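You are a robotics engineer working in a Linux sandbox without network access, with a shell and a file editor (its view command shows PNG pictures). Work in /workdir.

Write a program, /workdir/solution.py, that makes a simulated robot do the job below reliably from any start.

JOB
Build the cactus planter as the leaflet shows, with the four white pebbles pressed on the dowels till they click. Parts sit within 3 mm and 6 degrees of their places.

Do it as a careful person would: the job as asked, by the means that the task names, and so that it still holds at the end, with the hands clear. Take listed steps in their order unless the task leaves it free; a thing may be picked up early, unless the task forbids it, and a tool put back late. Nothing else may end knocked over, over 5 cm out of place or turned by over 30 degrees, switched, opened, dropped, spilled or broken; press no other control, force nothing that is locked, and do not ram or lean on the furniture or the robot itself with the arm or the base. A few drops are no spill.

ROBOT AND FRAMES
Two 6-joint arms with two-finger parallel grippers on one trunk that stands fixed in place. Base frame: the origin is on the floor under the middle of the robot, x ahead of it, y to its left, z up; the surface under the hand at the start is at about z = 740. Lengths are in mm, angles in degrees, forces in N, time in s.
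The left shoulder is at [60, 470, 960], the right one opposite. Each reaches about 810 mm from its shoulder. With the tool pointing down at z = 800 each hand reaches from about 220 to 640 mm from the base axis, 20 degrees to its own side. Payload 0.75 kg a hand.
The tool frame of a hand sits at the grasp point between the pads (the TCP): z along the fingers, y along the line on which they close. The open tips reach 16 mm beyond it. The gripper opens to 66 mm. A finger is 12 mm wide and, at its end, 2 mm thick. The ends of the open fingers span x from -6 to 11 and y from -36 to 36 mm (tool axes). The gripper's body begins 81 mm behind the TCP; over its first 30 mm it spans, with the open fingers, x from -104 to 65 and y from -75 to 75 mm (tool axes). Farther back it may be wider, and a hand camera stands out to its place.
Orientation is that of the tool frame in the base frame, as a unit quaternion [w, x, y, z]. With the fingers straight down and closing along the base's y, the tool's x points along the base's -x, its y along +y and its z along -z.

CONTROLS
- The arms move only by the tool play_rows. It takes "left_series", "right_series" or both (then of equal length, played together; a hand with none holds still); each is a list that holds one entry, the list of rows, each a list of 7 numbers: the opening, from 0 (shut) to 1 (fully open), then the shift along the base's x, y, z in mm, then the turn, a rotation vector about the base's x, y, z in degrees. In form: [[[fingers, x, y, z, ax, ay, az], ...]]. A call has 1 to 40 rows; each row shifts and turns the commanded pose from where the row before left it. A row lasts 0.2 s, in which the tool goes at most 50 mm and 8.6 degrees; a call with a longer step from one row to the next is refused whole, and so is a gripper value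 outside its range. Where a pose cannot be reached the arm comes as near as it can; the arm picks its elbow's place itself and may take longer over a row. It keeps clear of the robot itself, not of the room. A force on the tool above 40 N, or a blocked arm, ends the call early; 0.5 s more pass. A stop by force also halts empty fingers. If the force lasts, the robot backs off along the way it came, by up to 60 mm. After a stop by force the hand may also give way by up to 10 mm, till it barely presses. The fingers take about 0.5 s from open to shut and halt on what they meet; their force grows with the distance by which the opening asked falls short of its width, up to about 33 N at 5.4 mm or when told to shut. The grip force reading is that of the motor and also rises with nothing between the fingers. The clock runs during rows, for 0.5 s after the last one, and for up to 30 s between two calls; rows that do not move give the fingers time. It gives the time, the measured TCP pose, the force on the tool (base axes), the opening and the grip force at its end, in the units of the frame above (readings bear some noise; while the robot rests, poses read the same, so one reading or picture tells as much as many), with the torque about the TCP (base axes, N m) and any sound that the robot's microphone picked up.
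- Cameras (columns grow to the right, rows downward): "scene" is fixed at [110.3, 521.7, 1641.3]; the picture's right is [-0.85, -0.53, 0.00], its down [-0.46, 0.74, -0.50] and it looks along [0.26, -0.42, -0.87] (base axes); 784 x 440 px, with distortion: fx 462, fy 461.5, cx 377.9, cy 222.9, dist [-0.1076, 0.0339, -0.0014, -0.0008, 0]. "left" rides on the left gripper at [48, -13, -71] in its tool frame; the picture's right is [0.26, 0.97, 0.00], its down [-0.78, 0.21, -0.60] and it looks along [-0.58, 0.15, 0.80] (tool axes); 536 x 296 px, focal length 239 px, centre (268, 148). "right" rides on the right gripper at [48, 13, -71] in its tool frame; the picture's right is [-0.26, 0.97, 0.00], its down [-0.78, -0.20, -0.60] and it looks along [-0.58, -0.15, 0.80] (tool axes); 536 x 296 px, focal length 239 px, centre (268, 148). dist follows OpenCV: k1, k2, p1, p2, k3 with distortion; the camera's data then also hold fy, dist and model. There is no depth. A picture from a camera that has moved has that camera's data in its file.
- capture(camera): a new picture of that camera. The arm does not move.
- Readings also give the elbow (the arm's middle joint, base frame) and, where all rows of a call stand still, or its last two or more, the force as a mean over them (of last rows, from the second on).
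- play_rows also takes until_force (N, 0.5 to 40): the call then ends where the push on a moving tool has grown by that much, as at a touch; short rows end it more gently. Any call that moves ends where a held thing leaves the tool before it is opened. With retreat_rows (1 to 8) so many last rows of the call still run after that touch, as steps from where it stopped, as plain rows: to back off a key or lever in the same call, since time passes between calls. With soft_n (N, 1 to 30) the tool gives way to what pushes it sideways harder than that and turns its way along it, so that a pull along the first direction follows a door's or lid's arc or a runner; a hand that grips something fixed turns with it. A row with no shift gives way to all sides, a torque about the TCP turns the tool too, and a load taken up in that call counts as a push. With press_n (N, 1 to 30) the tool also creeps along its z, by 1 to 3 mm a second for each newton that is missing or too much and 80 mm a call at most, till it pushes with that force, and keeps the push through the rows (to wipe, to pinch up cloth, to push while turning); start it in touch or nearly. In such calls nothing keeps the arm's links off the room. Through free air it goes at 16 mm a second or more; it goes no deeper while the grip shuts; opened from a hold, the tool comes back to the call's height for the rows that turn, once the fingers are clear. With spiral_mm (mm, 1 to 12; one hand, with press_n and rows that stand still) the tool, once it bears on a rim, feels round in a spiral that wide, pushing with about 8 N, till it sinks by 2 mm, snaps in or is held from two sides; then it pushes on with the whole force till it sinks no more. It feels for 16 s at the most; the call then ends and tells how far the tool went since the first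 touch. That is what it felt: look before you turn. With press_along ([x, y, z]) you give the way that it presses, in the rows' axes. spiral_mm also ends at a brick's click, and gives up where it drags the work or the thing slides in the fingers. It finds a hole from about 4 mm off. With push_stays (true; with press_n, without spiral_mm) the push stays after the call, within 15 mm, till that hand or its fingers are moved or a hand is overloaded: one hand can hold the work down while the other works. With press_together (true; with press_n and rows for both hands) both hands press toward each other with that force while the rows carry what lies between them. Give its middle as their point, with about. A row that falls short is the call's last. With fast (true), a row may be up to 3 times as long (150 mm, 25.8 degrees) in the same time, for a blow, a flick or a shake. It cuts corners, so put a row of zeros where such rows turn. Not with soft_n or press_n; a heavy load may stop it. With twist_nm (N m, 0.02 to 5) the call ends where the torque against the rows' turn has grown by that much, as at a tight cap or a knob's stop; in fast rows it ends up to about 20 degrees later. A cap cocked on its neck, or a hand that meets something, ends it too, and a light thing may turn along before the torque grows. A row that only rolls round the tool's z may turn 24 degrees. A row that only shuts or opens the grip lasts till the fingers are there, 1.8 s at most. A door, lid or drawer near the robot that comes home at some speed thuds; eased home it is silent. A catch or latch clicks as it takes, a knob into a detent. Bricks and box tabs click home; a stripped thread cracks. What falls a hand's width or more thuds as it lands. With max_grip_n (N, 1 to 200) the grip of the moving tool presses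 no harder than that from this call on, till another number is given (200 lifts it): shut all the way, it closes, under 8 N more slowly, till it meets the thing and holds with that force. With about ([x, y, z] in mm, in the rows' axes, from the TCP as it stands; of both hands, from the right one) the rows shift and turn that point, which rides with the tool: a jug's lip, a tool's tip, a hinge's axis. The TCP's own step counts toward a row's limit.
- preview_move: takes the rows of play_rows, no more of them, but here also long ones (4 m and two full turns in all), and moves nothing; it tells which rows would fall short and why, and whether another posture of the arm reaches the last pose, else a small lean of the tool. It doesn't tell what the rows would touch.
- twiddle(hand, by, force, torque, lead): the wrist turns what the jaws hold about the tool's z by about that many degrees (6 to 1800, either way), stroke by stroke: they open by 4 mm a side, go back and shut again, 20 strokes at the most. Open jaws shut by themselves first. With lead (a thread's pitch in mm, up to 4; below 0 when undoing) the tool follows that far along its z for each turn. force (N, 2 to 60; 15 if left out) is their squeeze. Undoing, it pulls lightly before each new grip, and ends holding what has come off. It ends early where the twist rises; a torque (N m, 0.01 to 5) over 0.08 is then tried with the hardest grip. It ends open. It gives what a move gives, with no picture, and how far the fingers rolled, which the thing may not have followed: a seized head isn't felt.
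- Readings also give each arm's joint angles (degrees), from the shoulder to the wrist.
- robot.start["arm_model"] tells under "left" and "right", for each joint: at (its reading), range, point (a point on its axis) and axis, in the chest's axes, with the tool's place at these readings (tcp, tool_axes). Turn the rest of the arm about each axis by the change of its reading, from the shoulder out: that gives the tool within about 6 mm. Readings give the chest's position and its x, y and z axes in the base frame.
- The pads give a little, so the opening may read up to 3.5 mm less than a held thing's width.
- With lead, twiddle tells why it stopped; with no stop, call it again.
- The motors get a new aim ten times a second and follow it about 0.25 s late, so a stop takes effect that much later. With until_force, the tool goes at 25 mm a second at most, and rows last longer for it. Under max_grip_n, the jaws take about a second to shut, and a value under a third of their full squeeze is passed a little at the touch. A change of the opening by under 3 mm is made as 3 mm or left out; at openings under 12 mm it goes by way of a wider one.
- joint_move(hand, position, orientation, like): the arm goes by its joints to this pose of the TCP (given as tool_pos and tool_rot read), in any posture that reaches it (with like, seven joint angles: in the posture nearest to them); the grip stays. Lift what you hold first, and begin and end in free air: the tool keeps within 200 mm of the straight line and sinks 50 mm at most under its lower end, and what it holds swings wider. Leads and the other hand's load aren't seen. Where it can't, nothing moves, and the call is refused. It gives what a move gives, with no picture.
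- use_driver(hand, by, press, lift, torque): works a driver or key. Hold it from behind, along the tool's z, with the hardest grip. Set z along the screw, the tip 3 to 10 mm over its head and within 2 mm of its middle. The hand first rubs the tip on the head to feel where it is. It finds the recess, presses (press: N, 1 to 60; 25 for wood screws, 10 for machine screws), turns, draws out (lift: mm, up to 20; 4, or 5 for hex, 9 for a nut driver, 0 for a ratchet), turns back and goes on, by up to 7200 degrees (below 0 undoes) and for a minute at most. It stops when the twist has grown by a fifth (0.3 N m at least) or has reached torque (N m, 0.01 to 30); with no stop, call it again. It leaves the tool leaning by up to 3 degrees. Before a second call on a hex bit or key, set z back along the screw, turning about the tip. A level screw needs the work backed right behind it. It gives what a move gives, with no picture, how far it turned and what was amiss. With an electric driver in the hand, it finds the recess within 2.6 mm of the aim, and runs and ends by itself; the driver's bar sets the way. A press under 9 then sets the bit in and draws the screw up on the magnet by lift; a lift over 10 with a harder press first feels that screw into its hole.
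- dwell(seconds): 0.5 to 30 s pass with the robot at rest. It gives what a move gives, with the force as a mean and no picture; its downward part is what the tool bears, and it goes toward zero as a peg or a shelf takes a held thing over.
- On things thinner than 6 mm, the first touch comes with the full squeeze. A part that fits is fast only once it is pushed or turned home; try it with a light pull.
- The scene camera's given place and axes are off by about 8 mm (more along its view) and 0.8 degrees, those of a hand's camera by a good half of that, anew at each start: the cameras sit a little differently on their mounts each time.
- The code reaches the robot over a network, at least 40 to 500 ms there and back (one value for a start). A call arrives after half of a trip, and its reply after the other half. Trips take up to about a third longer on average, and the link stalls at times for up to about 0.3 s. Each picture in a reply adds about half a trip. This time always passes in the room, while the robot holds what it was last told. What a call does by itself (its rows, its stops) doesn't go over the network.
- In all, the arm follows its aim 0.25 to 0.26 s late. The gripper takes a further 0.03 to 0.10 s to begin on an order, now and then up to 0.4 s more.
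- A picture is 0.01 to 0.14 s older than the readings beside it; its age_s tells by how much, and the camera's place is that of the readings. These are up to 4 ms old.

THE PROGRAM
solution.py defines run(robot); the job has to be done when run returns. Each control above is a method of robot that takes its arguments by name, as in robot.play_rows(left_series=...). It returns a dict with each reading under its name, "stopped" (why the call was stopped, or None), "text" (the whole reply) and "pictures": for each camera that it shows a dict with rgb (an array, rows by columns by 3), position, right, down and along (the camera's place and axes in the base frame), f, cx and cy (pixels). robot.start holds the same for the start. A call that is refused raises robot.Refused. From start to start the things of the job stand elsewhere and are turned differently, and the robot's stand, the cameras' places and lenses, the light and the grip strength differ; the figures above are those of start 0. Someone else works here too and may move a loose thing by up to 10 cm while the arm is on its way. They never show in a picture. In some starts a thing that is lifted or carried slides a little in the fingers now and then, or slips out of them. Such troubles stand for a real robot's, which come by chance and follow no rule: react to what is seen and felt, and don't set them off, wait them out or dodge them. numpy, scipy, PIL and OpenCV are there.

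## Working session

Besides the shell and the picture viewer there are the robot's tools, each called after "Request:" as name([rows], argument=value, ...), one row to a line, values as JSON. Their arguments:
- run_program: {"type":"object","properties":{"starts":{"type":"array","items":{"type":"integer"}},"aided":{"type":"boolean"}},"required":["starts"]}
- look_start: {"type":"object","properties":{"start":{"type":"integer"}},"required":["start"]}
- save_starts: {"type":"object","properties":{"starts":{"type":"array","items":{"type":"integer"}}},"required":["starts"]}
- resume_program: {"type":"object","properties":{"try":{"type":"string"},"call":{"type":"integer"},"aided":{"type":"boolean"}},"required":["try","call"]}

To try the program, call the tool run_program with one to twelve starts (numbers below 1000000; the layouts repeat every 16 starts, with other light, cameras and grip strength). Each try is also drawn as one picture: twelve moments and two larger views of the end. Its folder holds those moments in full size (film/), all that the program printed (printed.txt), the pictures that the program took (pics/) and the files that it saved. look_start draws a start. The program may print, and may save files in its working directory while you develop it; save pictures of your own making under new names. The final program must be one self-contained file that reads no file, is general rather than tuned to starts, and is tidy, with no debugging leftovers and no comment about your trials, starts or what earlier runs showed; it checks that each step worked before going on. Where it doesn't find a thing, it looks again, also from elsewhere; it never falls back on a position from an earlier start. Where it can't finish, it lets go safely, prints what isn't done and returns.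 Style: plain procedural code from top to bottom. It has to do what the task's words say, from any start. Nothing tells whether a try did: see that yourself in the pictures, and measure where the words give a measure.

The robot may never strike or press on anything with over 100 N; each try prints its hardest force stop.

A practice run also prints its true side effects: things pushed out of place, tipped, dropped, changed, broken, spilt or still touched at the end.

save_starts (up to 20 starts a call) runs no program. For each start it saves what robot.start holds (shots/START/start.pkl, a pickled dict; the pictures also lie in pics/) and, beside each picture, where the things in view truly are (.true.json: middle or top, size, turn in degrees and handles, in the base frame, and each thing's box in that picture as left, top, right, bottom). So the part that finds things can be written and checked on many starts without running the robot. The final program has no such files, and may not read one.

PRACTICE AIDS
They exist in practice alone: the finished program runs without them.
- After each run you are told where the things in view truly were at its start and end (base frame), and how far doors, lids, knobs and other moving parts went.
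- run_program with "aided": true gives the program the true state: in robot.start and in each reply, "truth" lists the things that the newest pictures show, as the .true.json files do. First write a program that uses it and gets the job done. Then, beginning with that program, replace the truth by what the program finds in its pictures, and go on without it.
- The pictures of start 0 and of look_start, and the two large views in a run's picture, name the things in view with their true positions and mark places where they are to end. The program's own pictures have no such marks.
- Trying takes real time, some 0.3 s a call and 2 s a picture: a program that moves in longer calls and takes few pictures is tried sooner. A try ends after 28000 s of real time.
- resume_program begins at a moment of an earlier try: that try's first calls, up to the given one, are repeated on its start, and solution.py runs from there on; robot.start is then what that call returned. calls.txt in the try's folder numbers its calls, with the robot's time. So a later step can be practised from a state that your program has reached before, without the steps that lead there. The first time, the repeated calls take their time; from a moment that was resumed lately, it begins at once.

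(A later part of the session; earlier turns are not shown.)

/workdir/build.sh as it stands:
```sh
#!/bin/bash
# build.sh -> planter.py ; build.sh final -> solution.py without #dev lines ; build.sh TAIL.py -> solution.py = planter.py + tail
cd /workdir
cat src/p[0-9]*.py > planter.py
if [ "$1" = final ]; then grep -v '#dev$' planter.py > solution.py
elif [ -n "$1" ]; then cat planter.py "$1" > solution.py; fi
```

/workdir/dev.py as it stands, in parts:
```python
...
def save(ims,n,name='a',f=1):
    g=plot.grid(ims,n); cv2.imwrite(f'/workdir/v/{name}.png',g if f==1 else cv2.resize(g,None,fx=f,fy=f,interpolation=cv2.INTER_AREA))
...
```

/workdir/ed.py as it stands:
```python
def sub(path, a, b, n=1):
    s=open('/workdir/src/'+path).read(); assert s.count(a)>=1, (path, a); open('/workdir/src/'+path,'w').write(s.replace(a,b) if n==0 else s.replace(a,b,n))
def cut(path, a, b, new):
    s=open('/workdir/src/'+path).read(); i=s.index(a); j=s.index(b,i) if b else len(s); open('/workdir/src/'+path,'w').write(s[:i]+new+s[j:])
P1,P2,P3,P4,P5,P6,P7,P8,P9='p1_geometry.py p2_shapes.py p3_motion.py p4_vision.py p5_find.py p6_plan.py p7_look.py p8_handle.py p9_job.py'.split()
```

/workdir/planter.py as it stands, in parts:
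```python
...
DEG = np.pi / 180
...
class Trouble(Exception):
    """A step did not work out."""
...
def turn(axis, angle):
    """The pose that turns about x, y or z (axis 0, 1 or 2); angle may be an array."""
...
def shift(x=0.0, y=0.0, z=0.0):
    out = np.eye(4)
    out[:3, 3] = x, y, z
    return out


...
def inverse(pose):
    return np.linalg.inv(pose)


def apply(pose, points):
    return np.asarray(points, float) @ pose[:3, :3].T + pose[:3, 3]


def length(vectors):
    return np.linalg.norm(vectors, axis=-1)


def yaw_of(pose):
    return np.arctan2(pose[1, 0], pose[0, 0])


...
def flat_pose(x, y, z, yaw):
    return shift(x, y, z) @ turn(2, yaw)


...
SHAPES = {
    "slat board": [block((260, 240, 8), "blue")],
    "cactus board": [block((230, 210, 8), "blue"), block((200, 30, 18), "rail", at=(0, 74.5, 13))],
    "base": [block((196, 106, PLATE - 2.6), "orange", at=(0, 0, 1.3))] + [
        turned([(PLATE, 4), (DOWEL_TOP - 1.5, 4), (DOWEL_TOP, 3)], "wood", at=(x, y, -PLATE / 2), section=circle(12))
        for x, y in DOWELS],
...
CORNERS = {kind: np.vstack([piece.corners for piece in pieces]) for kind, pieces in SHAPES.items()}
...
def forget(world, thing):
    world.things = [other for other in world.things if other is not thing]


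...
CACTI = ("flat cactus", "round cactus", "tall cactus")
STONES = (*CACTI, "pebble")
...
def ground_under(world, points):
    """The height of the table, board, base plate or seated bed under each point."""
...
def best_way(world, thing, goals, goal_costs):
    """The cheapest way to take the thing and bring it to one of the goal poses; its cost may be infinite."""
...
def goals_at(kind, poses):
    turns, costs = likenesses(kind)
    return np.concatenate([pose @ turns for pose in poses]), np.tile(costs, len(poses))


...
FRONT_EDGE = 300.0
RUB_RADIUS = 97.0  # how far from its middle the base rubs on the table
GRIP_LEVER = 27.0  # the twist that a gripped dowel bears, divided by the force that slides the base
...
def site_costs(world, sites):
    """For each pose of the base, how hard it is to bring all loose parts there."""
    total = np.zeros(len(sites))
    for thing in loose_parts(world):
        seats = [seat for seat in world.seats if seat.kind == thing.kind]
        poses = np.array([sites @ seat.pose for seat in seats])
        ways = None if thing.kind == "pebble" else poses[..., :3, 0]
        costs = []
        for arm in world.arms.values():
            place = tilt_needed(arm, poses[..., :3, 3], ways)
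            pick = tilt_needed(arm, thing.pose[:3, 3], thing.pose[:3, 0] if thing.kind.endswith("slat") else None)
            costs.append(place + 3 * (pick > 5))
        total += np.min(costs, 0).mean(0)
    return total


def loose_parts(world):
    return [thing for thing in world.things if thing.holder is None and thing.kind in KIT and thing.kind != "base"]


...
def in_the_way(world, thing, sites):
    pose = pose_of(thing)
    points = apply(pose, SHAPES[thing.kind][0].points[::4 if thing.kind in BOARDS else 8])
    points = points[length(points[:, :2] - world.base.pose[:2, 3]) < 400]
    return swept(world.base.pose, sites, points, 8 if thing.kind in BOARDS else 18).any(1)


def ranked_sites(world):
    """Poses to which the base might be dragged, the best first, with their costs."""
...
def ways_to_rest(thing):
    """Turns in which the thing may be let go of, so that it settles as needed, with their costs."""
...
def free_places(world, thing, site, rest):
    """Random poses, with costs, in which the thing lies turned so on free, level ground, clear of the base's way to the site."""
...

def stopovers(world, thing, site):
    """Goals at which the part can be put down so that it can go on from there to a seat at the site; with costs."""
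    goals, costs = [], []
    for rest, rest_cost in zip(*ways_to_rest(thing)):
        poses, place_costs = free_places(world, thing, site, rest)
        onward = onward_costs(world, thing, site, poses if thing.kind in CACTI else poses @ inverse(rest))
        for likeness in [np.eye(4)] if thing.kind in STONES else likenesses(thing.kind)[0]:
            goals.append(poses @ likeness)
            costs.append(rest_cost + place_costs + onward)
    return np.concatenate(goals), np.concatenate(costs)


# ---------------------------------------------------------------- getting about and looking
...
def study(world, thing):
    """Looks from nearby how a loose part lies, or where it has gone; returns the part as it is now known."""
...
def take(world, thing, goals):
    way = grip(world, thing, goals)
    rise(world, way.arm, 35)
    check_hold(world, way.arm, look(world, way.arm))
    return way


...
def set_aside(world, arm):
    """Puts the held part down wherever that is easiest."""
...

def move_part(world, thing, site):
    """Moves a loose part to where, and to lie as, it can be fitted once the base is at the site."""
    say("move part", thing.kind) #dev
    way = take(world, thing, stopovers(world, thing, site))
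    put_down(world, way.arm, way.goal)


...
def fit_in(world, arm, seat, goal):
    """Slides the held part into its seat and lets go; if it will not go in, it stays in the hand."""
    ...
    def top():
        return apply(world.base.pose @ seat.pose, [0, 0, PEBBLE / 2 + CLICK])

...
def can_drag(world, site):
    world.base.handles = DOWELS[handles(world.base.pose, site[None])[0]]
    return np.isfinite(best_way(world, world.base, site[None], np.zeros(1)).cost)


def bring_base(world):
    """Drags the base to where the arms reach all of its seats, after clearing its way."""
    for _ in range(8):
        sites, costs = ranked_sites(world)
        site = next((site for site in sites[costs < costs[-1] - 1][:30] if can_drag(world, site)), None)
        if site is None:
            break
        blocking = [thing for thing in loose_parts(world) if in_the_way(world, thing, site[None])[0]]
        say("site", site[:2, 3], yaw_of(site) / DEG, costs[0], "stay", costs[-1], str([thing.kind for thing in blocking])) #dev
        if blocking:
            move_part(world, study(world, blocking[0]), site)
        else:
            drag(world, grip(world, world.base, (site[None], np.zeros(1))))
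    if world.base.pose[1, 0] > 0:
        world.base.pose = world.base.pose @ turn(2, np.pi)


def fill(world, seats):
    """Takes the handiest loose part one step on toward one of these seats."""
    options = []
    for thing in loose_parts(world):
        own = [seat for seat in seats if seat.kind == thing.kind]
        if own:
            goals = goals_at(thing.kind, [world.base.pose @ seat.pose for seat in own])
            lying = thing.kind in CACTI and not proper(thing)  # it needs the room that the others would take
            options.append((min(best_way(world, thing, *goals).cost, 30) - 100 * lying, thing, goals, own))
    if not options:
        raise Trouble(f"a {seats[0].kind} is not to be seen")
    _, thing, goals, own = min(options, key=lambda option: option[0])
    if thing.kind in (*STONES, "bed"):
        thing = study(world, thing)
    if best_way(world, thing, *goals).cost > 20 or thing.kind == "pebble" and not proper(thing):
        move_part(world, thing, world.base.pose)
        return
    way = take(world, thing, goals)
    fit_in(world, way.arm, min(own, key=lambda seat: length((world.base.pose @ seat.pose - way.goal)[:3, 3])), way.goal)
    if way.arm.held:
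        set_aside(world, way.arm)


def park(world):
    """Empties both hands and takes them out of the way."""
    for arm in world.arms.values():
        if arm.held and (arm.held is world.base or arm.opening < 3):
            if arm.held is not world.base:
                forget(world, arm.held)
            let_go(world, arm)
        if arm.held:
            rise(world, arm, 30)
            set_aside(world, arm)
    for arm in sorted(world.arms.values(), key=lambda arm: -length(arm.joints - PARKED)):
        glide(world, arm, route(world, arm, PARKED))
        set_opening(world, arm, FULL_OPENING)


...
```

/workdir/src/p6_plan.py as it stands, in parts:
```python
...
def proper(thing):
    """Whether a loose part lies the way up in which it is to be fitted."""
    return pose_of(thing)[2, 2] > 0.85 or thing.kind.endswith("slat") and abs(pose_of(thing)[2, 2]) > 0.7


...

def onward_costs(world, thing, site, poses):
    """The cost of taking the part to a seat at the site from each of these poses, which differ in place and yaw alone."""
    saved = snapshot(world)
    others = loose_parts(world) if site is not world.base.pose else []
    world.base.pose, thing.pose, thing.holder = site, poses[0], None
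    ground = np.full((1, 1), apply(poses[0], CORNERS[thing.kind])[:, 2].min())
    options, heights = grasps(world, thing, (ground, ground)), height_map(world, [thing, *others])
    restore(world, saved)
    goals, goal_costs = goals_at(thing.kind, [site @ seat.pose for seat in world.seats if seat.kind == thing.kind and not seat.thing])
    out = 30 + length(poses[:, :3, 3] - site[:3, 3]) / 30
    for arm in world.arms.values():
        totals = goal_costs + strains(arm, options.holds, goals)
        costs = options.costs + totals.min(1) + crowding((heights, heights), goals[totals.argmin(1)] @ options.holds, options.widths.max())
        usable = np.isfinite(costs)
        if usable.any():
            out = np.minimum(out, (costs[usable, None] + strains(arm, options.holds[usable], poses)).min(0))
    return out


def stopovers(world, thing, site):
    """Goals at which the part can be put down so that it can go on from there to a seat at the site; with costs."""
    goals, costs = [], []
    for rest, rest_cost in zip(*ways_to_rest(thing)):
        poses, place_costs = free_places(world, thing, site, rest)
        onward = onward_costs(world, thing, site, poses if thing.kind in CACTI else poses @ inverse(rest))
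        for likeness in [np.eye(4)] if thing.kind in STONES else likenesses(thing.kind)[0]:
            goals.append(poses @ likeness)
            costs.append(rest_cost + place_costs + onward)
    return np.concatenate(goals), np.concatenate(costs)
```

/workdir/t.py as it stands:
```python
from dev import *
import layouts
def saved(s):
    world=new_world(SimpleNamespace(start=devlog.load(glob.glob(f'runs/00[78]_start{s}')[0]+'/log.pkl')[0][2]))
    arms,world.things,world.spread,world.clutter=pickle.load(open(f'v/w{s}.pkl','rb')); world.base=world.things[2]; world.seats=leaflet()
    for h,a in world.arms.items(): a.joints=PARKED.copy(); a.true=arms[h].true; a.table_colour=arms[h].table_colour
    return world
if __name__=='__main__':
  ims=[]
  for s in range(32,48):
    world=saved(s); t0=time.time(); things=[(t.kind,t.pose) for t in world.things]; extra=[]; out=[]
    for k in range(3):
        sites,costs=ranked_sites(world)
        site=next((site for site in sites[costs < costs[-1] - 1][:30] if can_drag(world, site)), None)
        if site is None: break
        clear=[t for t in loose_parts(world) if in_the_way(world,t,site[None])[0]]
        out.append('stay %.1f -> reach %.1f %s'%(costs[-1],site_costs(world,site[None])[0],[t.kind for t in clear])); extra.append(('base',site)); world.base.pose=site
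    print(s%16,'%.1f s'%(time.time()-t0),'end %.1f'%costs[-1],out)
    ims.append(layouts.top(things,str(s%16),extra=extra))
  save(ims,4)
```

```bash
cd /workdir; cat src/p5*.py
```

```text
# ---------------------------------------------------------------- finding things

CELL = 3.0
FOUND = 0.5  # the share of a thing's outline that must lie on edges
WHOLE_TABLE = (200, 740, -660, 660)
NEAREST = 240.0  # the table does not come nearer to the robot than this
BOARDS = ("slat board", "cactus board")
CACTI = ("flat cactus", "round cactus", "tall cactus")
STONES = (*CACTI, "pebble")
KIT = {"base": 1, "bed": 1, "long slat": 4, "short slat": 2, **dict.fromkeys(CACTI, 1), "pebble": 4}
# the colour map that shows a thing from above, its size there, and heights at which to look for it
TOPS = {"base": ("orange", 196, 106, [756]), "bed": ("gravel", 140, 50, [796]),
        "long slat": ("dark", 190, 22, [756]), "short slat": ("red", 100, 22, [756]),
        "pebble": ("pebble", 20, 20, [757]), "round cactus": ("lime", 24, 24, [760, 776]),
        "tall cactus": ("green", 19, 19, [755, 785]), "flat cactus": ("teal", 19, 19, [753, 780])}


def grid_of(region, z):
    xs, ys = np.meshgrid(np.arange(region[0], region[1], CELL), np.arange(region[2], region[3], CELL), indexing="ij")
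    return np.dstack([xs, ys, np.full(xs.shape, z)]).astype(np.float32)


def covered(view, things):
    """A mask of the pixels that these things fill."""
    camera = camera_of(view)
    mask = np.zeros(view.rgb.shape[:2], np.uint8)
    for thing in things:
        pose = pose_of(thing, view)
        for piece in SHAPES[thing.kind]:
            pixels = pixels_of(view, camera, apply(pose, piece.corners))
            if pixels.min() > -1e4:
                cv2.fillConvexPoly(mask, cv2.convexHull(pixels.round().astype(np.int32)), 1)
    return cv2.dilate(mask, np.ones((5, 5))) > 0


def from_above(views, images, grid):
    """The images' weighted sum at the points of a level grid, and the sum of the weights."""
    out = np.zeros(grid.shape[:2] + (2,), np.float32)
    for view, image in zip(views, images):
        camera = camera_of(view).astype(np.float32)
        pixels = pixels_of(view, camera, grid)
        squared = (grid[..., 0] - camera[0, 3]) ** 2 + (grid[..., 1] - camera[1, 3]) ** 2
        height = max(camera[2, 3] - grid[0, 0, 2], 1)
        weight = sample(view.clear, pixels) * (height**2 / (squared + height**2)) ** 3 * min(300 / height, 1.2) ** 2
        out[..., 0] += sample(image, pixels) * weight / 255
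        out[..., 1] += weight
    return out


def box_contrast(above, size_x, size_y, yaw):
    """How much more of the colour lies in a turned box around each cell than just outside it."""
    half = int(np.hypot(size_x, size_y) / 2 / CELL) + 5
    xs, ys = np.mgrid[-half:half + 1, -half:half + 1] * CELL
    along = abs(xs * np.cos(yaw) + ys * np.sin(yaw)) - size_x / 2
    across = abs(ys * np.cos(yaw) - xs * np.sin(yaw)) - size_y / 2
    means = []
    for zone in (np.maximum(along, across) < 0, (along < 0) & (abs(across - 6) < 4.5), (across < 0) & (abs(along - 6) < 4.5)):
        means.append(cv2.filter2D(above, -1, (zone / zone.sum()).astype(np.float32), borderType=cv2.BORDER_CONSTANT))
    inside, sides, ends = (mean[..., 0] / (mean[..., 1] + 0.02) for mean in means)
    return (inside - (sides + ends) / 2) * ramp(means[0][..., 1], 0.1, 0.5)


def candidates(world, views, kind, region, count):
    """The likeliest places of a thing of this kind: point and yaw."""
    colour, size_x, size_y, heights = TOPS[kind]
    parts = [thing for thing in world.things if thing.kind in KIT and thing.kind != "base"]
    if kind == "base" and world.seats[0].thing:
        colour, heights, parts = "planter", [760, 790], []
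    images = [view.maps[colour] * ~covered(view, parts) if kind != "pebble" else view.maps[colour] for view in views]
    yaws = [0.0] if size_x < 30 else np.arange(0, 180, 5 if size_x > 3 * size_y else 7.5) * DEG
    trials, scores = [], []
    for z in heights:
        grid = grid_of(region, z)
        above = from_above(views, images, grid)
        seen = ramp(above[..., 1], 0.02, 0.2)
        above = np.dstack([above[..., 0] / (above[..., 1] + 1e-3) * seen, seen])
        trials += [(z, yaw) for yaw in yaws]
        scores += [box_contrast(above, size_x, size_y, yaw) for yaw in yaws]
    score, which = np.max(scores, 0), np.argmax(scores, 0)
    score[(height_at(world.clutter, grid) > TABLE) | (grid[..., 0] < NEAREST)] = 0
    found = []
    while len(found) < count and score.max() > 0.04:
        cell = np.unravel_index(score.argmax(), score.shape)
        z, yaw = trials[which[cell]]
        found.append((np.array([*grid[cell][:2], z], float), yaw))
        near = apply(inverse(flat_pose(*found[-1][0], yaw)), grid)
        score[(abs(near[..., 0]) < size_x / 2 + 12) & (abs(near[..., 1]) < size_y / 2 + 9)] = 0
    return found


def height_at(heights, points):
    """Looks points up in a map of the whole table."""
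    rows = np.clip(((points[..., 0] - WHOLE_TABLE[0]) / CELL + 0.5).astype(int), 0, heights.shape[0] - 1)
    columns = np.clip(((points[..., 1] - WHOLE_TABLE[2]) / CELL + 0.5).astype(int), 0, heights.shape[1] - 1)
    return heights[rows, columns]


def ground_under(world, points):
    """The height of the table, board, base plate or seated bed under each point."""
    points = np.atleast_2d(points)
    ground = np.full(len(points), TABLE)
    for thing in world.things:
        if thing.kind in (*BOARDS, "base") or thing.kind == "bed" and thing.holder is world.base:
            pose, corners = pose_of(thing), SHAPES[thing.kind][0].corners
            over = (abs(apply(inverse(pose), points)[:, :2]) < corners.max(0)[:2]).all(1)
            ground[over] = np.maximum(ground[over], pose[2, 3] + corners[:, 2].max())
    return ground


def set_down(world, kind, pose):
    """The pose raised or lowered until the thing rests on the ground under its middle."""
    if kind in BOARDS or kind == "base":
        return shift(z=TABLE + (PLATE / 2 if kind == "base" else 4) - pose[2, 3]) @ pose
    return shift(z=ground_under(world, pose[:3, 3])[0] - apply(pose, CORNERS[kind])[:, 2].min()) @ pose


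def ways_to_lie(kind, yaw):
    """Groups of turns in which such a thing comes to rest, the usual first, each with its doubt."""
    level, loose = doubts(6, 0.3, 0.2, 20), doubts(6, 4, 12, 20)
    around = np.arange(0, 360, 45) * DEG
    if kind.endswith("slat"):
        return [[(turn(2, yaw), doubts(6, 5, 8, 6))],
                [(turn(2, yaw) @ turn(0, roll * DEG), doubts(6, 5, 12, 6)) for roll in (-35, 35, 90)]]
    if kind == "pebble":
        return [[(turn(2, angle), level) for angle in around[:4]],
                [(turn(2, angle) @ turn(0, np.pi / 2), doubts(6, 0.7, 8, 20)) for angle in around[:4]]]
    if kind in CACTI:
        tilts = (75, 115) if kind == "round cactus" else (90,)
        return [[(turn(2, angle), doubts(6, 0.5, 1, 20)) for angle in around[:4]],
                [(turn(2, angle) @ turn(0, tilt * DEG), loose) for angle in around for tilt in tilts]]
    return [[(turn(2, yaw), level)]]


def lookalikes(kind):
    """Moves of a thing that leave much of its outline where it was."""
    if kind in STONES:
        return turn(2, np.arange(0, 360, 45) * DEG)
    return [shift(x, y) for x in (0, -7, 7, -14, 14) for y in (0, -7, 7)] if kind == "bed" else []


def best_fit(world, views, things, trials, slack):
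    """Tries poses of the first thing, each with its doubt and perhaps slack mm off; gives back the best one fitted."""
    saved, fits = snapshot(world), []
    for things[0].pose, doubt in trials:
        loosen(world, things[0], doubt)
        adjust(world, views, things, reaches_for(views, things[0], slack), learn=False)
        seen, share = support(world, views, things)
        share, merit = (share, seen * (share - 0.4)) if seen > 40 else (0.0, -np.inf)
        fits.append(SimpleNamespace(pose=things[0].pose, doubt=doubt, share=share, merit=merit))
        restore(world, saved)
    return max(fits, key=lambda fit: fit.merit)


def reaches_for(views, thing, slack):
    """How far, in pixels, to search round by round for the edges of a thing that may be slack mm off."""
    scale = max([view.focus / length(camera_of(view)[:3, 3] - pose_of(thing, view)[:3, 3]) for view in views], default=1)
    return [reach for reach in slack * scale * 0.62 ** np.arange(5) if reach > 4] + [3.9, 3, 2]


def nearest_views(views, point, count):
    """The views that show the point largest and from above."""
    def merit(view):
        camera = camera_of(view)
        ring = point + circle(8) * 15
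        return sample(view.clear, pixels_of(view, camera, ring)[None]).mean() / length(camera[:3, 3] - point)
    ranked = sorted(views, key=merit, reverse=True)
    return [view for view in ranked[:count] if merit(view) > 0]


def hollowness(views, pose):
    """Above 0 if the views show a dark hole in the foot of a pebble posed so, below 0 if they show none."""
    rings = apply(pose, [circle(12) * radius - UP * PEBBLE / 2 for radius in (1.2, 2.4, 6.5, 7.5)])
    total = 0.0
    for view in views:
        camera = camera_of(view)
        ray, pixels = rings.mean((0, 1)) - camera[:3, 3], pixels_of(view, camera, rings)
        facing, light = ray @ pose[:3, 2] / length(ray), sample(view.rgb, pixels).sum(2)
        if facing > 0.15 and sample(view.clear, pixels).min() > 0.5:
            total += (1 - light[:2].mean() / max(np.median(light[2:]), 1) - 0.35 * facing) * facing / length(ray)
    return total


def recognise(world, views, thing, point, yaw):
    """Tries the ways in which the thing may lie at the point, gives it the best one and returns its support."""
    views, whole, fits = nearest_views(views, point, 6), [thing] + riders(world, thing), []
    for group in ways_to_lie(thing.kind, yaw):
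        trials = [(set_down(world, thing.kind, shift(*point) @ rotation), doubt) for rotation, doubt in group]
        best = best_fit(world, views, whole, trials, 7)
        if len(lookalikes(thing.kind)) and best.share > (0.3 if thing.kind in STONES else 0.1):
            best = best_fit(world, views, whole, [(best.pose @ move, best.doubt) for move in lookalikes(thing.kind)], 3)
        fits.append(best)
        if best.share > 0.8 and thing.kind != "pebble":
            break
    best = max(fits, key=lambda fit: fit.merit)
    say("   fits", [fit.share for fit in fits], [fit.merit for fit in fits]) #dev
    thing.pose = best.pose
    if thing.kind == "pebble":
        thing.pose = max(thing.pose, thing.pose @ turn(1, np.pi), key=lambda pose: hollowness(views, pose))
    loosen(world, thing, best.doubt)
    say("  recognise", thing.kind, best.share, thing.pose[:3, 3], lean_of(thing.pose) / DEG) #dev
    return best.share


def overlaps(world, thing):
    """Whether the thing would lie within another one."""
    points = apply(thing.pose, np.r_[np.zeros((1, 3)), SHAPES[thing.kind][0].corners * 0.3])
    for other in world.things:
        planes = SHAPES[other.kind][0].planes
        depth = (apply(inverse(pose_of(other)), points) @ planes[:, :3].T + planes[:, 3]).max(1)
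        if other is not thing and (depth < -1).mean() > 0.4:
            return True
    return False


def missing(world, kind):
    return KIT[kind] - sum(thing.kind == kind for thing in world.things)


def discover(world, views, kind, region=WHOLE_TABLE):
    """Adds the things of this kind that the views show and that are not yet known."""
    if not missing(world, kind):
        return
    for point, yaw in candidates(world, views, kind, region, KIT[kind] + 4):
        thing = add_thing(world, kind, shift(*point), doubts(6, 4, 12, 20))
        if recognise(world, views, thing, point, yaw) < FOUND or overlaps(world, thing) or thing.pose[0, 3] < NEAREST:
            forget(world, thing)
        if not missing(world, kind):
            break


def map_clutter(world, views):
    """The heights of whatever is on the table but not of the kit, as far as no view shows bare table through it."""
    images = [np.where(covered(view, world.things), 255, view.maps["bare"]).astype(np.uint8) for view in views]
    filled = grid_of(WHOLE_TABLE, 0)[..., 0] > 340
    heights = np.full(filled.shape, TABLE, np.float32)
    for z in np.arange(TABLE + 10, TABLE + 200, 25):
        above = from_above(views, images, grid_of(WHOLE_TABLE, z))
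        filled &= above[..., 0] <= 0.3 * above[..., 1]
        filled = cv2.morphologyEx(filled.astype(np.uint8), cv2.MORPH_OPEN, np.ones((11, 11))) > 0
        heights[filled] = z + 20
    world.clutter = cv2.dilate(heights, np.ones((5, 5)))


def blue_patches(views):
    """The middles of the two largest blue patches, the left one first, with yaws of at most 45 degrees."""
    grid = grid_of(WHOLE_TABLE, TABLE + 8)
    above = from_above(views, [view.maps["blue"] for view in views], grid)
    blue = above[..., 0] / (above[..., 1] + 0.02)
    filled = cv2.morphologyEx(blue, cv2.MORPH_CLOSE, np.ones((15, 15))) > 0.5
    labels = cv2.connectedComponents(cv2.morphologyEx(filled.astype(np.uint8), cv2.MORPH_OPEN, np.ones((21, 21))))[1]
    found = []
    for _ in BOARDS:
        mean = cv2.blur(blue, (75, 75), borderType=cv2.BORDER_CONSTANT) * (labels > 0)
        cell = np.unravel_index(mean.argmax(), mean.shape)
        if mean[cell] < 0.25:
            raise Trouble("the two boards are not to be seen")
        patch = (labels == labels[cell]) & (length(grid - grid[cell]) < 195)
        middle, _, angle = cv2.minAreaRect(np.ascontiguousarray(grid[patch][:, :2]))
        found.append((np.array([*middle, TABLE]), ((angle + 45) % 90 - 45) * DEG))
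        blue[patch] = labels[patch] = 0
    return sorted(found, key=lambda patch: -patch[0][1])


def calibrate(world, views):
    """Finds both arms' true geometry from the boards and the base, which are large enough to find without it."""
    for view in views:
        mask_fingers(view, 5)
    for arm in world.arms.values():
        arm.table_colour = table_colour([view for view in views if view.arm is arm])
    for view in views:
        paint(view)
    orange = candidates(world, views, "base", WHOLE_TABLE, 1)
    if not orange:
        raise Trouble("the base is not to be seen")
    places = blue_patches(views) + orange
    blank, trials = snapshot(world), []
    for quarters in ((1, 1, 2), (0, 1, 2), (1, 0, 2), (0, 0, 2)):
        restore(world, blank)
        for kind, (point, yaw), quarter in zip((*BOARDS, "base"), places, quarters):
            pose = set_down(world, kind, flat_pose(*point, yaw - quarter * np.pi / 2))
            add_thing(world, kind, pose, doubts(20, 0.05, 0.02, 10))
        adjust(world, views, world.things, [50, 40, 30, 24, 18, 14, 10, 7, 5, 3], learn=False)
        trials.append((min(support(world, views, [thing])[1] for thing in world.things), snapshot(world)))
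        if trials[-1][0] > 0.7:
            break
    share, best = max(trials, key=lambda trial: trial[0])
    say("calibrated", [trial[0] for trial in trials]) #dev
    if share < FOUND:
        restore(world, blank)
        raise Trouble("the boards and the base are not clearly seen")
    restore(world, best)
    for view in views:
        mask_fingers(view)
    board = world.things[1]
    ways, shares = (board.pose, board.pose @ turn(2, np.pi)), []
    for board.pose in ways:
        shares.append(support(world, views, [board])[1])
    board.pose = ways[np.argmax(shares)]
    adjust(world, views, world.things, [3, 2])
    world.base = world.things[2]
```

```bash
cd /workdir; python - <<'E'
from ed import *
sub(P6,"costs.append(place + 3 * (pick > 5))","costs.append(place + RELAY[thing.kind.endswith('slat')] * (pick > 5))")
sub(P6,"RUB_RADIUS = 97.0","RELAY = [3,3]\nRUB_RADIUS = 97.0")
E
./build.sh; cat > t12.py <<'E'
from t import *
import planter,sys; planter.say=lambda *a:0
planter.RELAY[1]=float(sys.argv[1])
ims=[]
for s in range(32,48):
    world=saved(s); things=[(t.kind,t.pose) for t in world.things]; extra=[]; out=[]
    for k in range(3):
        sites,costs=ranked_sites(world)
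        site=next((site for site in sites[costs < costs[-1] - 1][:30] if can_drag(world, site)), None)
        if site is None: break
        clear=[t for t in loose_parts(world) if in_the_way(world,t,site[None])[0]]
        out.append('%s'%([t.kind for t in clear])); extra.append(('base',site)); world.base.pose=site
        for t in clear: t.pose=shift(0,0,-200)@t.pose if 0 else t.pose
    if world.base.pose[1, 0] > 0: world.base.pose = world.base.pose @ turn(2, np.pi)
    M=[]
    for kind in ('short slat','long slat','bed'):
        M.append(np.array([[best_way(world,t,*goals_at(kind,[world.base.pose@se.pose])).cost for se in [x for x in world.seats if x.kind==kind][:2]] for t in loose_parts(world) if t.kind==kind]).round(0).tolist())
    print(s%16,world.base.pose[:2,3].round(),round(yaw_of(world.base.pose)/DEG),out,*M,flush=True)
    ims.append(layouts.top(things,str(s%16),extra=extra))
save(ims,4,sys.argv[1])
E
(python t12.py 3 > v/3.txt &  python t12.py 9 > v/9.txt; wait); cat v/3.txt; echo; cat v/9.txt
```

```text
0 [425.  15.] -106 ['[]'] [[2.0, 3.0], [4.0, 3.0]] [[0.0, 1.0], [0.0, 1.0], [0.0, 1.0], [0.0, 1.0]] [[1.0]]
1 [ 485. -135.] -108 ['[]'] [[6.0, inf], [4.0, 4.0]] [[inf, inf], [inf, inf], [inf, inf], [0.0, 0.0]] [[0.0]]
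2 [410. -15.] -56 ["['long slat']"] [[2.0, inf], [2.0, 7.0]] [[2.0, 2.0], [2.0, 2.0], [1.0, 1.0], [inf, inf]] [[0.0]]
3 [425.  90.] -144 ["['pebble']"] [[1.0, 1.0], [1.0, 1.0]] [[1.0, 1.0], [1.0, 1.0], [1.0, 1.0], [1.0, 1.0]] [[2.0]]
4 [410.  60.] -128 ['[]'] [[1.0, 1.0], [1.0, 1.0]] [[0.0, 1.0], [0.0, 1.0], [0.0, 1.0], [0.0, 1.0]] [[1.0]]
5 [410.   0.] -43 ["['long slat', 'short slat', 'pebble']"] [[3.0, inf], [1.0, inf]] [[3.0, 1.0], [2.0, 1.0], [2.0, 1.0], [inf, inf]] [[1.0]]
6 [410.   0.] -91 ["['long slat', 'pebble']"] [[2.0, 5.0], [2.0, 5.0]] [[0.0, 1.0], [0.0, 1.0], [0.0, 1.0], [3.0, 5.0]] [[0.0]]
7 [410.   0.] -177 ["['flat cactus', 'pebble']"] [[2.0, 2.0], [3.0, 1.0]] [[1.0, 2.0], [7.0, inf], [1.0, 2.0], [1.0, 2.0]] [[0.0]]
8 [410. -15.] -43 ["['short slat', 'pebble']"] [[1.0, inf], [inf, inf]] [[1.0, 1.0], [1.0, 0.0], [1.0, 1.0], [1.0, 0.0]] [[1.0]]
9 [380. -30.] -79 ["['short slat']"] [[0.0, inf], [inf, inf]] [[0.0, 1.0], [0.0, 1.0], [0.0, 1.0], [0.0, 1.0]] [[0.0]]
10 [410. -15.] -51 ["['short slat', 'pebble']"] [[inf, inf], [inf, inf]] [[1.0, 2.0], [1.0, 2.0], [1.0, 2.0], [1.0, 1.0]] [[0.0]]
11 [ 410. -150.] 0 ["['short slat']"] [[inf, inf], [inf, inf]] [[8.0, 7.0], [inf, inf], [inf, inf], [inf, inf]] [[0.0]]
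12 [410. -90.] -38 ["['pebble', 'pebble']"] [[1.0, 1.0], [3.0, inf]] [[3.0, 2.0], [3.0, 2.0], [3.0, 2.0], [5.0, 5.0]] [[0.0]]
13 [410.  15.] -114 ["['pebble']"] [[0.0, 1.0], [1.0, 2.0]] [[1.0, 1.0], [3.0, 4.0], [1.0, 2.0], [3.0, 3.0]] [[0.0]]
14 [415. -73.] -9 [] [[1.0, 3.0], [1.0, inf]] [[6.0, 1.0], [6.0, 1.0], [6.0, 1.0], [6.0, 2.0]] [[0.0]]
15 [410.   0.] -179 ["['long slat']"] [[2.0, 0.0], [inf, inf]] [[1.0, 2.0], [0.0, 2.0], [5.0, 5.0], [0.0, 1.0]] [[0.0]]

0 [425.  15.] -106 ['[]'] [[2.0, 3.0], [4.0, 3.0]] [[0.0, 1.0], [0.0, 1.0], [0.0, 1.0], [0.0, 1.0]] [[1.0]]
1 [410. -90.] -58 ["['long slat', 'tall cactus']"] [[1.0, inf], [1.0, inf]] [[2.0, 3.0], [3.0, 3.0], [3.0, 4.0], [1.0, 1.0]] [[2.0]]
2 [410. -15.] -56 ["['long slat']"] [[2.0, inf], [2.0, 7.0]] [[2.0, 2.0], [2.0, 2.0], [1.0, 1.0], [inf, inf]] [[0.0]]
3 [425.  90.] -144 ["['pebble']"] [[1.0, 1.0], [1.0, 1.0]] [[1.0, 1.0], [1.0, 1.0], [1.0, 1.0], [1.0, 1.0]] [[2.0]]
4 [410.  60.] -128 ['[]'] [[1.0, 1.0], [1.0, 1.0]] [[0.0, 1.0], [0.0, 1.0], [0.0, 1.0], [0.0, 1.0]] [[1.0]]
5 [410.   0.] -43 ["['long slat', 'short slat', 'pebble']"] [[3.0, inf], [1.0, inf]] [[3.0, 1.0], [2.0, 1.0], [2.0, 1.0], [inf, inf]] [[1.0]]
6 [410.  30.] -171 ["['long slat', 'pebble']"] [[2.0, 2.0], [2.0, 3.0]] [[0.0, 1.0], [0.0, 1.0], [0.0, 1.0], [3.0, 3.0]] [[1.0]]
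7 [410.   0.] -177 ["['flat cactus', 'pebble']"] [[2.0, 2.0], [3.0, 1.0]] [[1.0, 2.0], [7.0, inf], [1.0, 2.0], [1.0, 2.0]] [[0.0]]
8 [410. -15.] -43 ["['short slat', 'pebble']"] [[1.0, inf], [inf, inf]] [[1.0, 1.0], [1.0, 0.0], [1.0, 1.0], [1.0, 0.0]] [[1.0]]
9 [380. -30.] -79 ["['short slat']"] [[0.0, inf], [inf, inf]] [[0.0, 1.0], [0.0, 1.0], [0.0, 1.0], [0.0, 1.0]] [[0.0]]
10 [410. -15.] -51 ["['short slat', 'pebble']"] [[inf, inf], [inf, inf]] [[1.0, 2.0], [1.0, 2.0], [1.0, 2.0], [1.0, 1.0]] [[0.0]]
11 [410. -75.] -50 ["['short slat', 'tall cactus', 'pebble']"] [[inf, inf], [inf, inf]] [[2.0, 4.0], [2.0, 5.0], [2.0, 4.0], [2.0, 6.0]] [[0.0]]
12 [410. -90.] -38 ["['pebble', 'pebble']"] [[1.0, 1.0], [3.0, inf]] [[3.0, 2.0], [3.0, 2.0], [3.0, 2.0], [5.0, 5.0]] [[0.0]]
13 [410.  15.] -114 ["['pebble']"] [[0.0, 1.0], [1.0, 2.0]] [[1.0, 1.0], [3.0, 4.0], [1.0, 2.0], [3.0, 3.0]] [[0.0]]
14 [410. -30.] -39 ["['short slat']"] [[inf, inf], [1.0, inf]] [[1.0, 1.0], [1.0, 1.0], [1.0, 2.0], [2.0, 1.0]] [[0.0]]
15 [410.   0.] -179 ["['long slat']"] [[2.0, 0.0], [inf, inf]] [[1.0, 2.0], [0.0, 2.0], [5.0, 5.0], [0.0, 1.0]] [[0.0]]
```

```bash
cd /workdir; python - <<'E'
from ed import *
sub(P6,"costs.append(place + RELAY[thing.kind.endswith('slat')] * (pick > 5))","costs.append(place + (6 if thing.kind.endswith(\"slat\") else 3) * (pick > 5))")
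sub(P6,"RELAY = [3,3]\n","")
sub(P5,'''    """The height of the table, board, base plate or seated bed under each point."""''','''    """The height of the table, board, base plate or seated slat or bed under each point."""''')
sub(P5,'''or thing.kind == "bed" and thing.holder is world.base:''','''or thing.kind not in STONES and thing.holder is world.base:''')
sub(P5,'''    """The pose raised or lowered until the thing rests on the ground under its middle."""''','''    """The pose raised or lowered until the thing rests on the ground under its middle, or a slat on that under both holes."""''')
sub(P5,'''    return shift(z=ground_under(world, pose[:3, 3])[0] - apply(pose, CORNERS[kind])[:, 2].min()) @ pose
''','''    ground = ground_under(world, pose[:3, 3])[0]
    if kind.endswith("slat"):
        ground = max(ground, ground_under(world, apply(pose, [piece.centre for piece in SHAPES[kind][1:]])).min())
    return shift(z=ground - apply(pose, CORNERS[kind])[:, 2].min()) @ pose
''')
sub(P6,'''def stopovers(world, thing, site):
    """Goals at which the part can be put down so that it can go on from there to a seat at the site; with costs."""
    goals, costs = [], []
    for rest, rest_cost in zip(*ways_to_rest(thing)):
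        poses, place_costs = free_places(world, thing, site, rest)
''','''def stopovers(world, thing, site):
    """Goals at which the part can be put down so that it can go on from there to a seat at the site; with costs.

    A slat may also change hands on the planter, between the two seats of its layer."""
    goals, costs = [], []
    seat = next(seat for seat in world.seats if not seat.thing)
    for rest, rest_cost in zip(*ways_to_rest(thing)):
        poses, place_costs = free_places(world, thing, site, rest)
        if site is world.base.pose and seat.kind == thing.kind and thing.kind.endswith("slat") and rest_cost == 0:
            middles = [site @ shift(*seat.pose[:2, 3] * -share) @ seat.pose for share in (0.6, 0.8, 1, 1.2, 1.4)]
            poses, place_costs = np.concatenate([poses, middles]), np.r_[place_costs, np.ones(len(middles))]
''')
E
./build.sh; grep -n "world.base" src/p4*.py | head; python t10.py 2>&1 | cut -c1-200; sed -i 's/^planter.RELAY.*//' t12.py; python t12.py 6
```

```text
025_start66 321 short slat [607. 246. 751.] direct inf relay 3.0 1860 560 left [397.  16. 777.] lean 0 0.4+0.1s
025_start66 426 short slat [526. 228. 754.] direct inf relay 1.9 1988 652 left [397.  16. 777.] lean 0 0.4+0.2s
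025_start69 302 short slat [466. 476. 745.] direct inf relay 2.1 2016 344 left [393.  21. 776.] lean 0 0.4+0.2s
025_start69 376 short slat [614. 389. 746.] direct inf relay 1.7 1804 340 left [393.  21. 776.] lean 0 0.4+0.1s
025_start64 64 tall cactus [316. -12. 751.] direct 4.4 relay 2.9 1597 1385 right [348. -35. 751.] lean 99 0.8+0.1s
025_start64 764 tall cactus [316. -12. 750.] direct inf relay 9.0 3138 2818 right [ 394. -143.  759.] lean 99 0.9+0.2s
025_start69 175 round cactus [ 393. -191.  762.] direct inf relay 5.1 1200 924 right [ 378. -194.  764.] lean 119 0.7+0.1s
025_start69 813 round cactus [ 393. -190.  762.] direct 5.2 relay 5.1 2580 2204 right [ 420. -199.  764.] lean 119 0.9+0.1s
025_start66 1138 flat cactus [615.  -2. 778.] direct inf relay 7.5 2845 2256 left [527.  52. 777.] lean 0 1.0+0.2s
0 [425.  15.] -106 ['[]'] [[2.0, 3.0], [4.0, 3.0]] [[0.0, 1.0], [0.0, 1.0], [0.0, 1.0], [0.0, 1.0]] [[1.0]]
1 [410. -90.] -58 ["['long slat', 'tall cactus']"] [[1.0, inf], [1.0, inf]] [[2.0, 3.0], [3.0, 3.0], [3.0, 4.0], [1.0, 1.0]] [[2.0]]
2 [410. -15.] -56 ["['long slat']"] [[2.0, inf], [2.0, 7.0]] [[2.0, 2.0], [2.0, 2.0], [1.0, 1.0], [inf, inf]] [[0.0]]
3 [425.  90.] -144 ["['pebble']"] [[1.0, 1.0], [1.0, 1.0]] [[1.0, 1.0], [1.0, 1.0], [1.0, 1.0], [1.0, 1.0]] [[2.0]]
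4 [410.  60.] -128 ['[]'] [[1.0, 1.0], [1.0, 1.0]] [[0.0, 1.0], [0.0, 1.0], [0.0, 1.0], [0.0, 1.0]] [[1.0]]
5 [410.   0.] -43 ["['long slat', 'short slat', 'pebble']"] [[3.0, inf], [1.0, inf]] [[3.0, 1.0], [2.0, 1.0], [2.0, 1.0], [inf, inf]] [[1.0]]
6 [410.  30.] -171 ["['long slat', 'pebble']"] [[2.0, 2.0], [2.0, 3.0]] [[0.0, 1.0], [0.0, 1.0], [0.0, 1.0], [3.0, 3.0]] [[1.0]]
7 [410.   0.] -177 ["['flat cactus', 'pebble']"] [[2.0, 2.0], [3.0, 1.0]] [[1.0, 2.0], [7.0, inf], [1.0, 2.0], [1.0, 2.0]] [[0.0]]
8 [410. -15.] -43 ["['short slat', 'pebble']"] [[1.0, inf], [inf, inf]] [[1.0, 1.0], [1.0, 0.0], [1.0, 1.0], [1.0, 0.0]] [[1.0]]
9 [380. -30.] -79 ["['short slat']"] [[0.0, inf], [inf, inf]] [[0.0, 1.0], [0.0, 1.0], [0.0, 1.0], [0.0, 1.0]] [[0.0]]
10 [410. -15.] -51 ["['short slat', 'pebble']"] [[inf, inf], [inf, inf]] [[1.0, 2.0], [1.0, 2.0], [1.0, 2.0], [1.0, 1.0]] [[0.0]]
11 [410. -75.] -50 ["['short slat', 'tall cactus', 'pebble']"] [[inf, inf], [inf, inf]] [[2.0, 4.0], [2.0, 5.0], [2.0, 4.0], [2.0, 6.0]] [[0.0]]
12 [410. -90.] -38 ["['pebble', 'pebble']"] [[1.0, 1.0], [3.0, inf]] [[3.0, 2.0], [3.0, 2.0], [3.0, 2.0], [5.0, 5.0]] [[0.0]]
13 [410.  15.] -114 ["['pebble']"] [[0.0, 1.0], [1.0, 2.0]] [[1.0, 1.0], [3.0, 4.0], [1.0, 2.0], [3.0, 3.0]] [[0.0]]
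14 [410. -30.] -39 ["['short slat']"] [[inf, inf], [1.0, inf]] [[1.0, 1.0], [1.0, 1.0], [1.0, 2.0], [2.0, 1.0]] [[0.0]]
15 [410.   0.] -179 ["['long slat']"] [[2.0, 0.0], [inf, inf]] [[1.0, 2.0], [0.0, 2.0], [5.0, 5.0], [0.0, 1.0]] [[0.0]]
```

```bash
cd /workdir; cat > t13.py <<'E'
from t import *
import planter,sys; planter.say=lambda *a:0
for s,(x,y,yaw) in {1:(410,-90,-58),2:(410,-15,-56),5:(410,0,-43),8:(410,-15,-43),9:(380,-30,-79),10:(410,-15,-51),11:(410,-75,-50),12:(410,-90,-38),14:(410,-30,-39)}.items():
    w=saved(32+s); w.base.pose=flat_pose(x,y,w.base.pose[2,3],yaw*DEG)
    longs=[t for t in w.things if t.kind=='long slat']; shorts=[t for t in w.things if t.kind=='short slat']
    for t in loose_parts(w):
        if t.kind in STONES and length(t.pose[:2,3]-[x,y])<110: forget(w,t)
    for t,se in zip(longs[:2]+shorts[:1],w.seats): se.thing=t; t.holder=w.base; t.pose=se.pose.copy()
    for t in longs[2:]:
        if length(t.pose[:2,3]-[x,y])<170: forget(w,t)
    t=shorts[1]; t.pose=flat_pose(450,520,746.5,0.3); out=[]
    for k in range(3):
        d=best_way(w,t,*goals_at(t.kind,[w.base.pose@w.seats[3].pose]))
        if d.cost<20: out.append('direct %.1f %s'%(d.cost,d.arm.hand)); break
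        way=best_way(w,t,*stopovers(w,t,w.base.pose)); out.append('relay %.1f %s %s'%(way.cost,way.arm.hand,way.goal[:3,3].round())); t.pose=way.goal
    print(s,out,flush=True)
E
python t13.py
```

```text
1 ['relay 4.6 left [392.  91. 755.]', 'direct 2.5 right']
2 ['relay 1.6 left [391.  13. 776.]', 'direct 0.4 right']
5 ['relay 1.4 left [386.  23. 776.]', 'direct 0.4 right']
8 ['relay 1.4 left [386.   8. 777.]', 'direct 0.3 right']
9 ['relay 1.4 left [374.   3. 777.]', 'direct 0.3 right']
10 ['relay 1.5 left [389.  11. 776.]', 'direct 0.4 right']
11 ['relay 40.1 left [468.  65. 755.]', 'relay 37.3 left [478.  65. 755.]', 'relay 35.7 left [475.  64. 755.]']
12 ['relay 4.8 left [392.  91. 755.]', 'direct 1.7 right']
14 ['relay 3.7 left [384.  -9. 776.]', 'direct 0.3 right']
```

```bash
cd /workdir; cat > t14.py <<'E'
from t import *
import planter,sys; planter.say=lambda *a:0
ims=[]
for s,(x,y,yaw) in {1:(410,-90,-58),11:(410,-75,-50),12:(410,-90,-38),14:(410,-30,-39)}.items():
    w=saved(32+s); ims.append(layouts.top([(t.kind,t.pose) for t in w.things],str(s),s=.5,extra=[('base',flat_pose(x,y,748,yaw*DEG))]))
save(ims,2)
E
python t14.py
```

```text
(no output)
```

View /workdir/v/a.png

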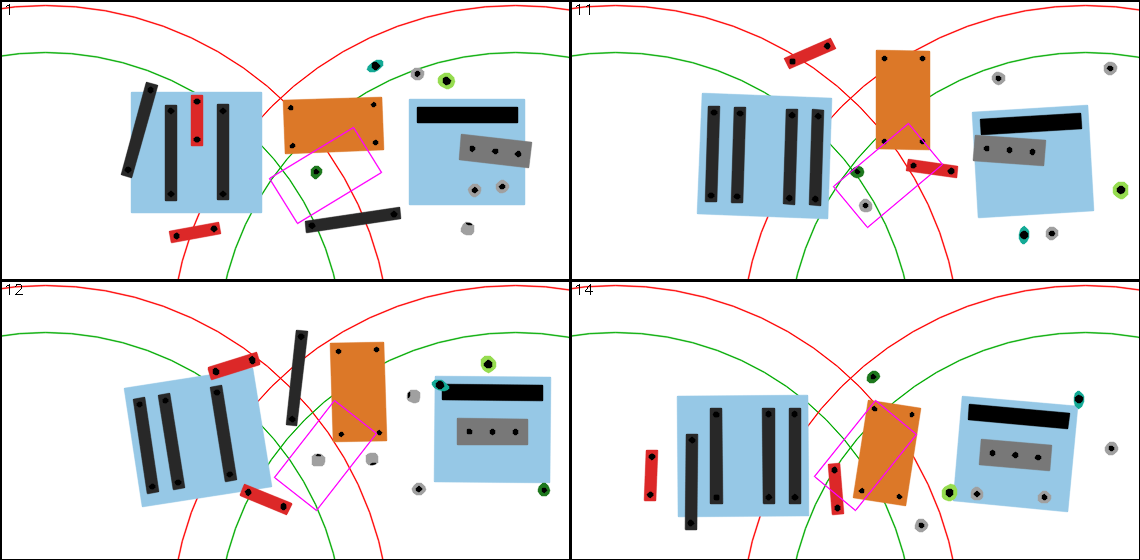

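```bash
cd /workdir; python - <<'E'
from ed import *
sub(P6,'''def onward_costs(world, thing, site, poses):
    """The cost of taking the part to a seat at the site from each of these poses, which differ in place and yaw alone."""''','''def onward_costs(world, thing, site, seats, poses):
    """The cost of taking the part to one of the seats from each of these poses, which differ in place and yaw alone."""''')
sub(P6,'''[site @ seat.pose for seat in world.seats if seat.kind == thing.kind and not seat.thing])''','''[site @ seat.pose for seat in seats])''')
cut(P6,"def stopovers(","        for likeness in [np.eye(4)] if",'''def stopovers(world, thing, site, seats):
    """Goals at which the part can be put down so that it can go on to one of the seats, with the base at the site; with costs.

    A slat that is due may also change hands on the planter, between the two seats of its layer."""
    goals, costs = [], []
    for rest, rest_cost in zip(*ways_to_rest(thing)):
        poses, place_costs = free_places(world, thing, site, rest)
        if site is world.base.pose and thing.kind.endswith("slat") and rest_cost == 0:
            across = seats[0].pose[:2, 3]
            middles = [site @ shift(*across * (share * (1 - 22 / length(across)) - 1)) @ seats[0].pose for share in np.linspace(-1, 1, 9)]
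            poses, place_costs = np.concatenate([poses, middles]), np.r_[place_costs, np.ones(len(middles))]
        onward = onward_costs(world, thing, site, seats, poses if thing.kind in CACTI else poses @ inverse(rest))
''')
sub(P8,'''def move_part(world, thing, site):
    """Moves a loose part to where, and to lie as, it can be fitted once the base is at the site."""''','''def move_part(world, thing, site, seats):
    """Moves a loose part to where, and to lie as, it can be fitted into one of the seats once the base is at the site."""''')
sub(P8,"stopovers(world, thing, site))","stopovers(world, thing, site, seats))")
sub(P9,"move_part(world, study(world, blocking[0]), site)","move_part(world, study(world, blocking[0]), site, [seat for seat in world.seats if seat.kind == blocking[0].kind])")
cut(P9,"def fill(","def park(",'''def fill(world, seats):
    """Takes the seat that is hardest to fill, and brings the handiest loose part one step on toward it."""
    options = []
    for seat in seats:
        goals = goals_at(seat.kind, [world.base.pose @ seat.pose])
        things = [thing for thing in loose_parts(world) if thing.kind == seat.kind]
        costs = [min(best_way(world, thing, *goals).cost, 30 + length((goals[0][0] - thing.pose)[:3, 3]) / 100) for thing in things]
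        if things:
            lying = seat.kind in CACTI and not proper(things[0])  # it needs the room that the others would take
            options.append((min(costs) + 100 * lying, things[np.argmin(costs)], seat, goals))
    if not options:
        raise Trouble(f"a {seats[0].kind} is not to be seen")
    _, thing, seat, goals = max(options, key=lambda option: option[0])
    if thing.kind in (*STONES, "bed"):
        thing = study(world, thing)
    if best_way(world, thing, *goals).cost > 20 or thing.kind == "pebble" and not proper(thing):
        move_part(world, thing, world.base.pose, [seat])
        return
    way = take(world, thing, goals)
    fit_in(world, way.arm, seat, way.goal)
    if way.arm.held:
        set_aside(world, way.arm)


''')
E
./build.sh; sed -n '/^def stopovers/,$p' src/p6_plan.py
python - <<'E'
s=open('/workdir/t13.py').read()
s=s.replace("longs[:2]+shorts[:1]","longs[:2]").replace("stopovers(w,t,w.base.pose)","stopovers(w,t,w.base.pose,[w.seats[3]])").replace("    t=shorts[1];","    forget(w,shorts[0]); t=shorts[1];")
open('/workdir/t13.py','w').write(s)
E
python t13.py
```

```text
def stopovers(world, thing, site, seats):
    """Goals at which the part can be put down so that it can go on to one of the seats, with the base at the site; with costs.

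    A slat that is due may also change hands on the planter, between the two seats of its layer."""
    goals, costs = [], []
    for rest, rest_cost in zip(*ways_to_rest(thing)):
        poses, place_costs = free_places(world, thing, site, rest)
        if site is world.base.pose and thing.kind.endswith("slat") and rest_cost == 0:
            across = seats[0].pose[:2, 3]
            middles = [site @ shift(*across * (share * (1 - 22 / length(across)) - 1)) @ seats[0].pose for share in np.linspace(-1, 1, 9)]
            poses, place_costs = np.concatenate([poses, middles]), np.r_[place_costs, np.ones(len(middles))]
        onward = onward_costs(world, thing, site, seats, poses if thing.kind in CACTI else poses @ inverse(rest))
        for likeness in [np.eye(4)] if thing.kind in STONES else likenesses(thing.kind)[0]:
            goals.append(poses @ likeness)
            costs.append(rest_cost + place_costs + onward)
    return np.concatenate(goals), np.concatenate(costs)
1 ['relay 4.6 left [392.  91. 755.]', 'direct 2.5 right']
2 ['relay 1.4 left [384.  23. 776.]', 'direct 0.5 right']
5 ['relay 1.4 left [377.  31. 776.]', 'direct 0.4 right']
8 ['relay 1.3 left [377.  16. 777.]', 'direct 0.4 right']
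9 ['relay 1.3 left [371.  15. 777.]', 'direct 0.4 right']
10 ['relay 1.3 left [372.  32. 776.]', 'direct 0.4 right']
11 ['relay 3.9 left [371. -28. 776.]', 'direct 0.2 right']
12 ['relay 4.2 left [362. -52. 776.]', 'direct 0.2 right']
14 ['relay 3.5 left [363.   8. 776.]', 'direct 0.3 right']
```

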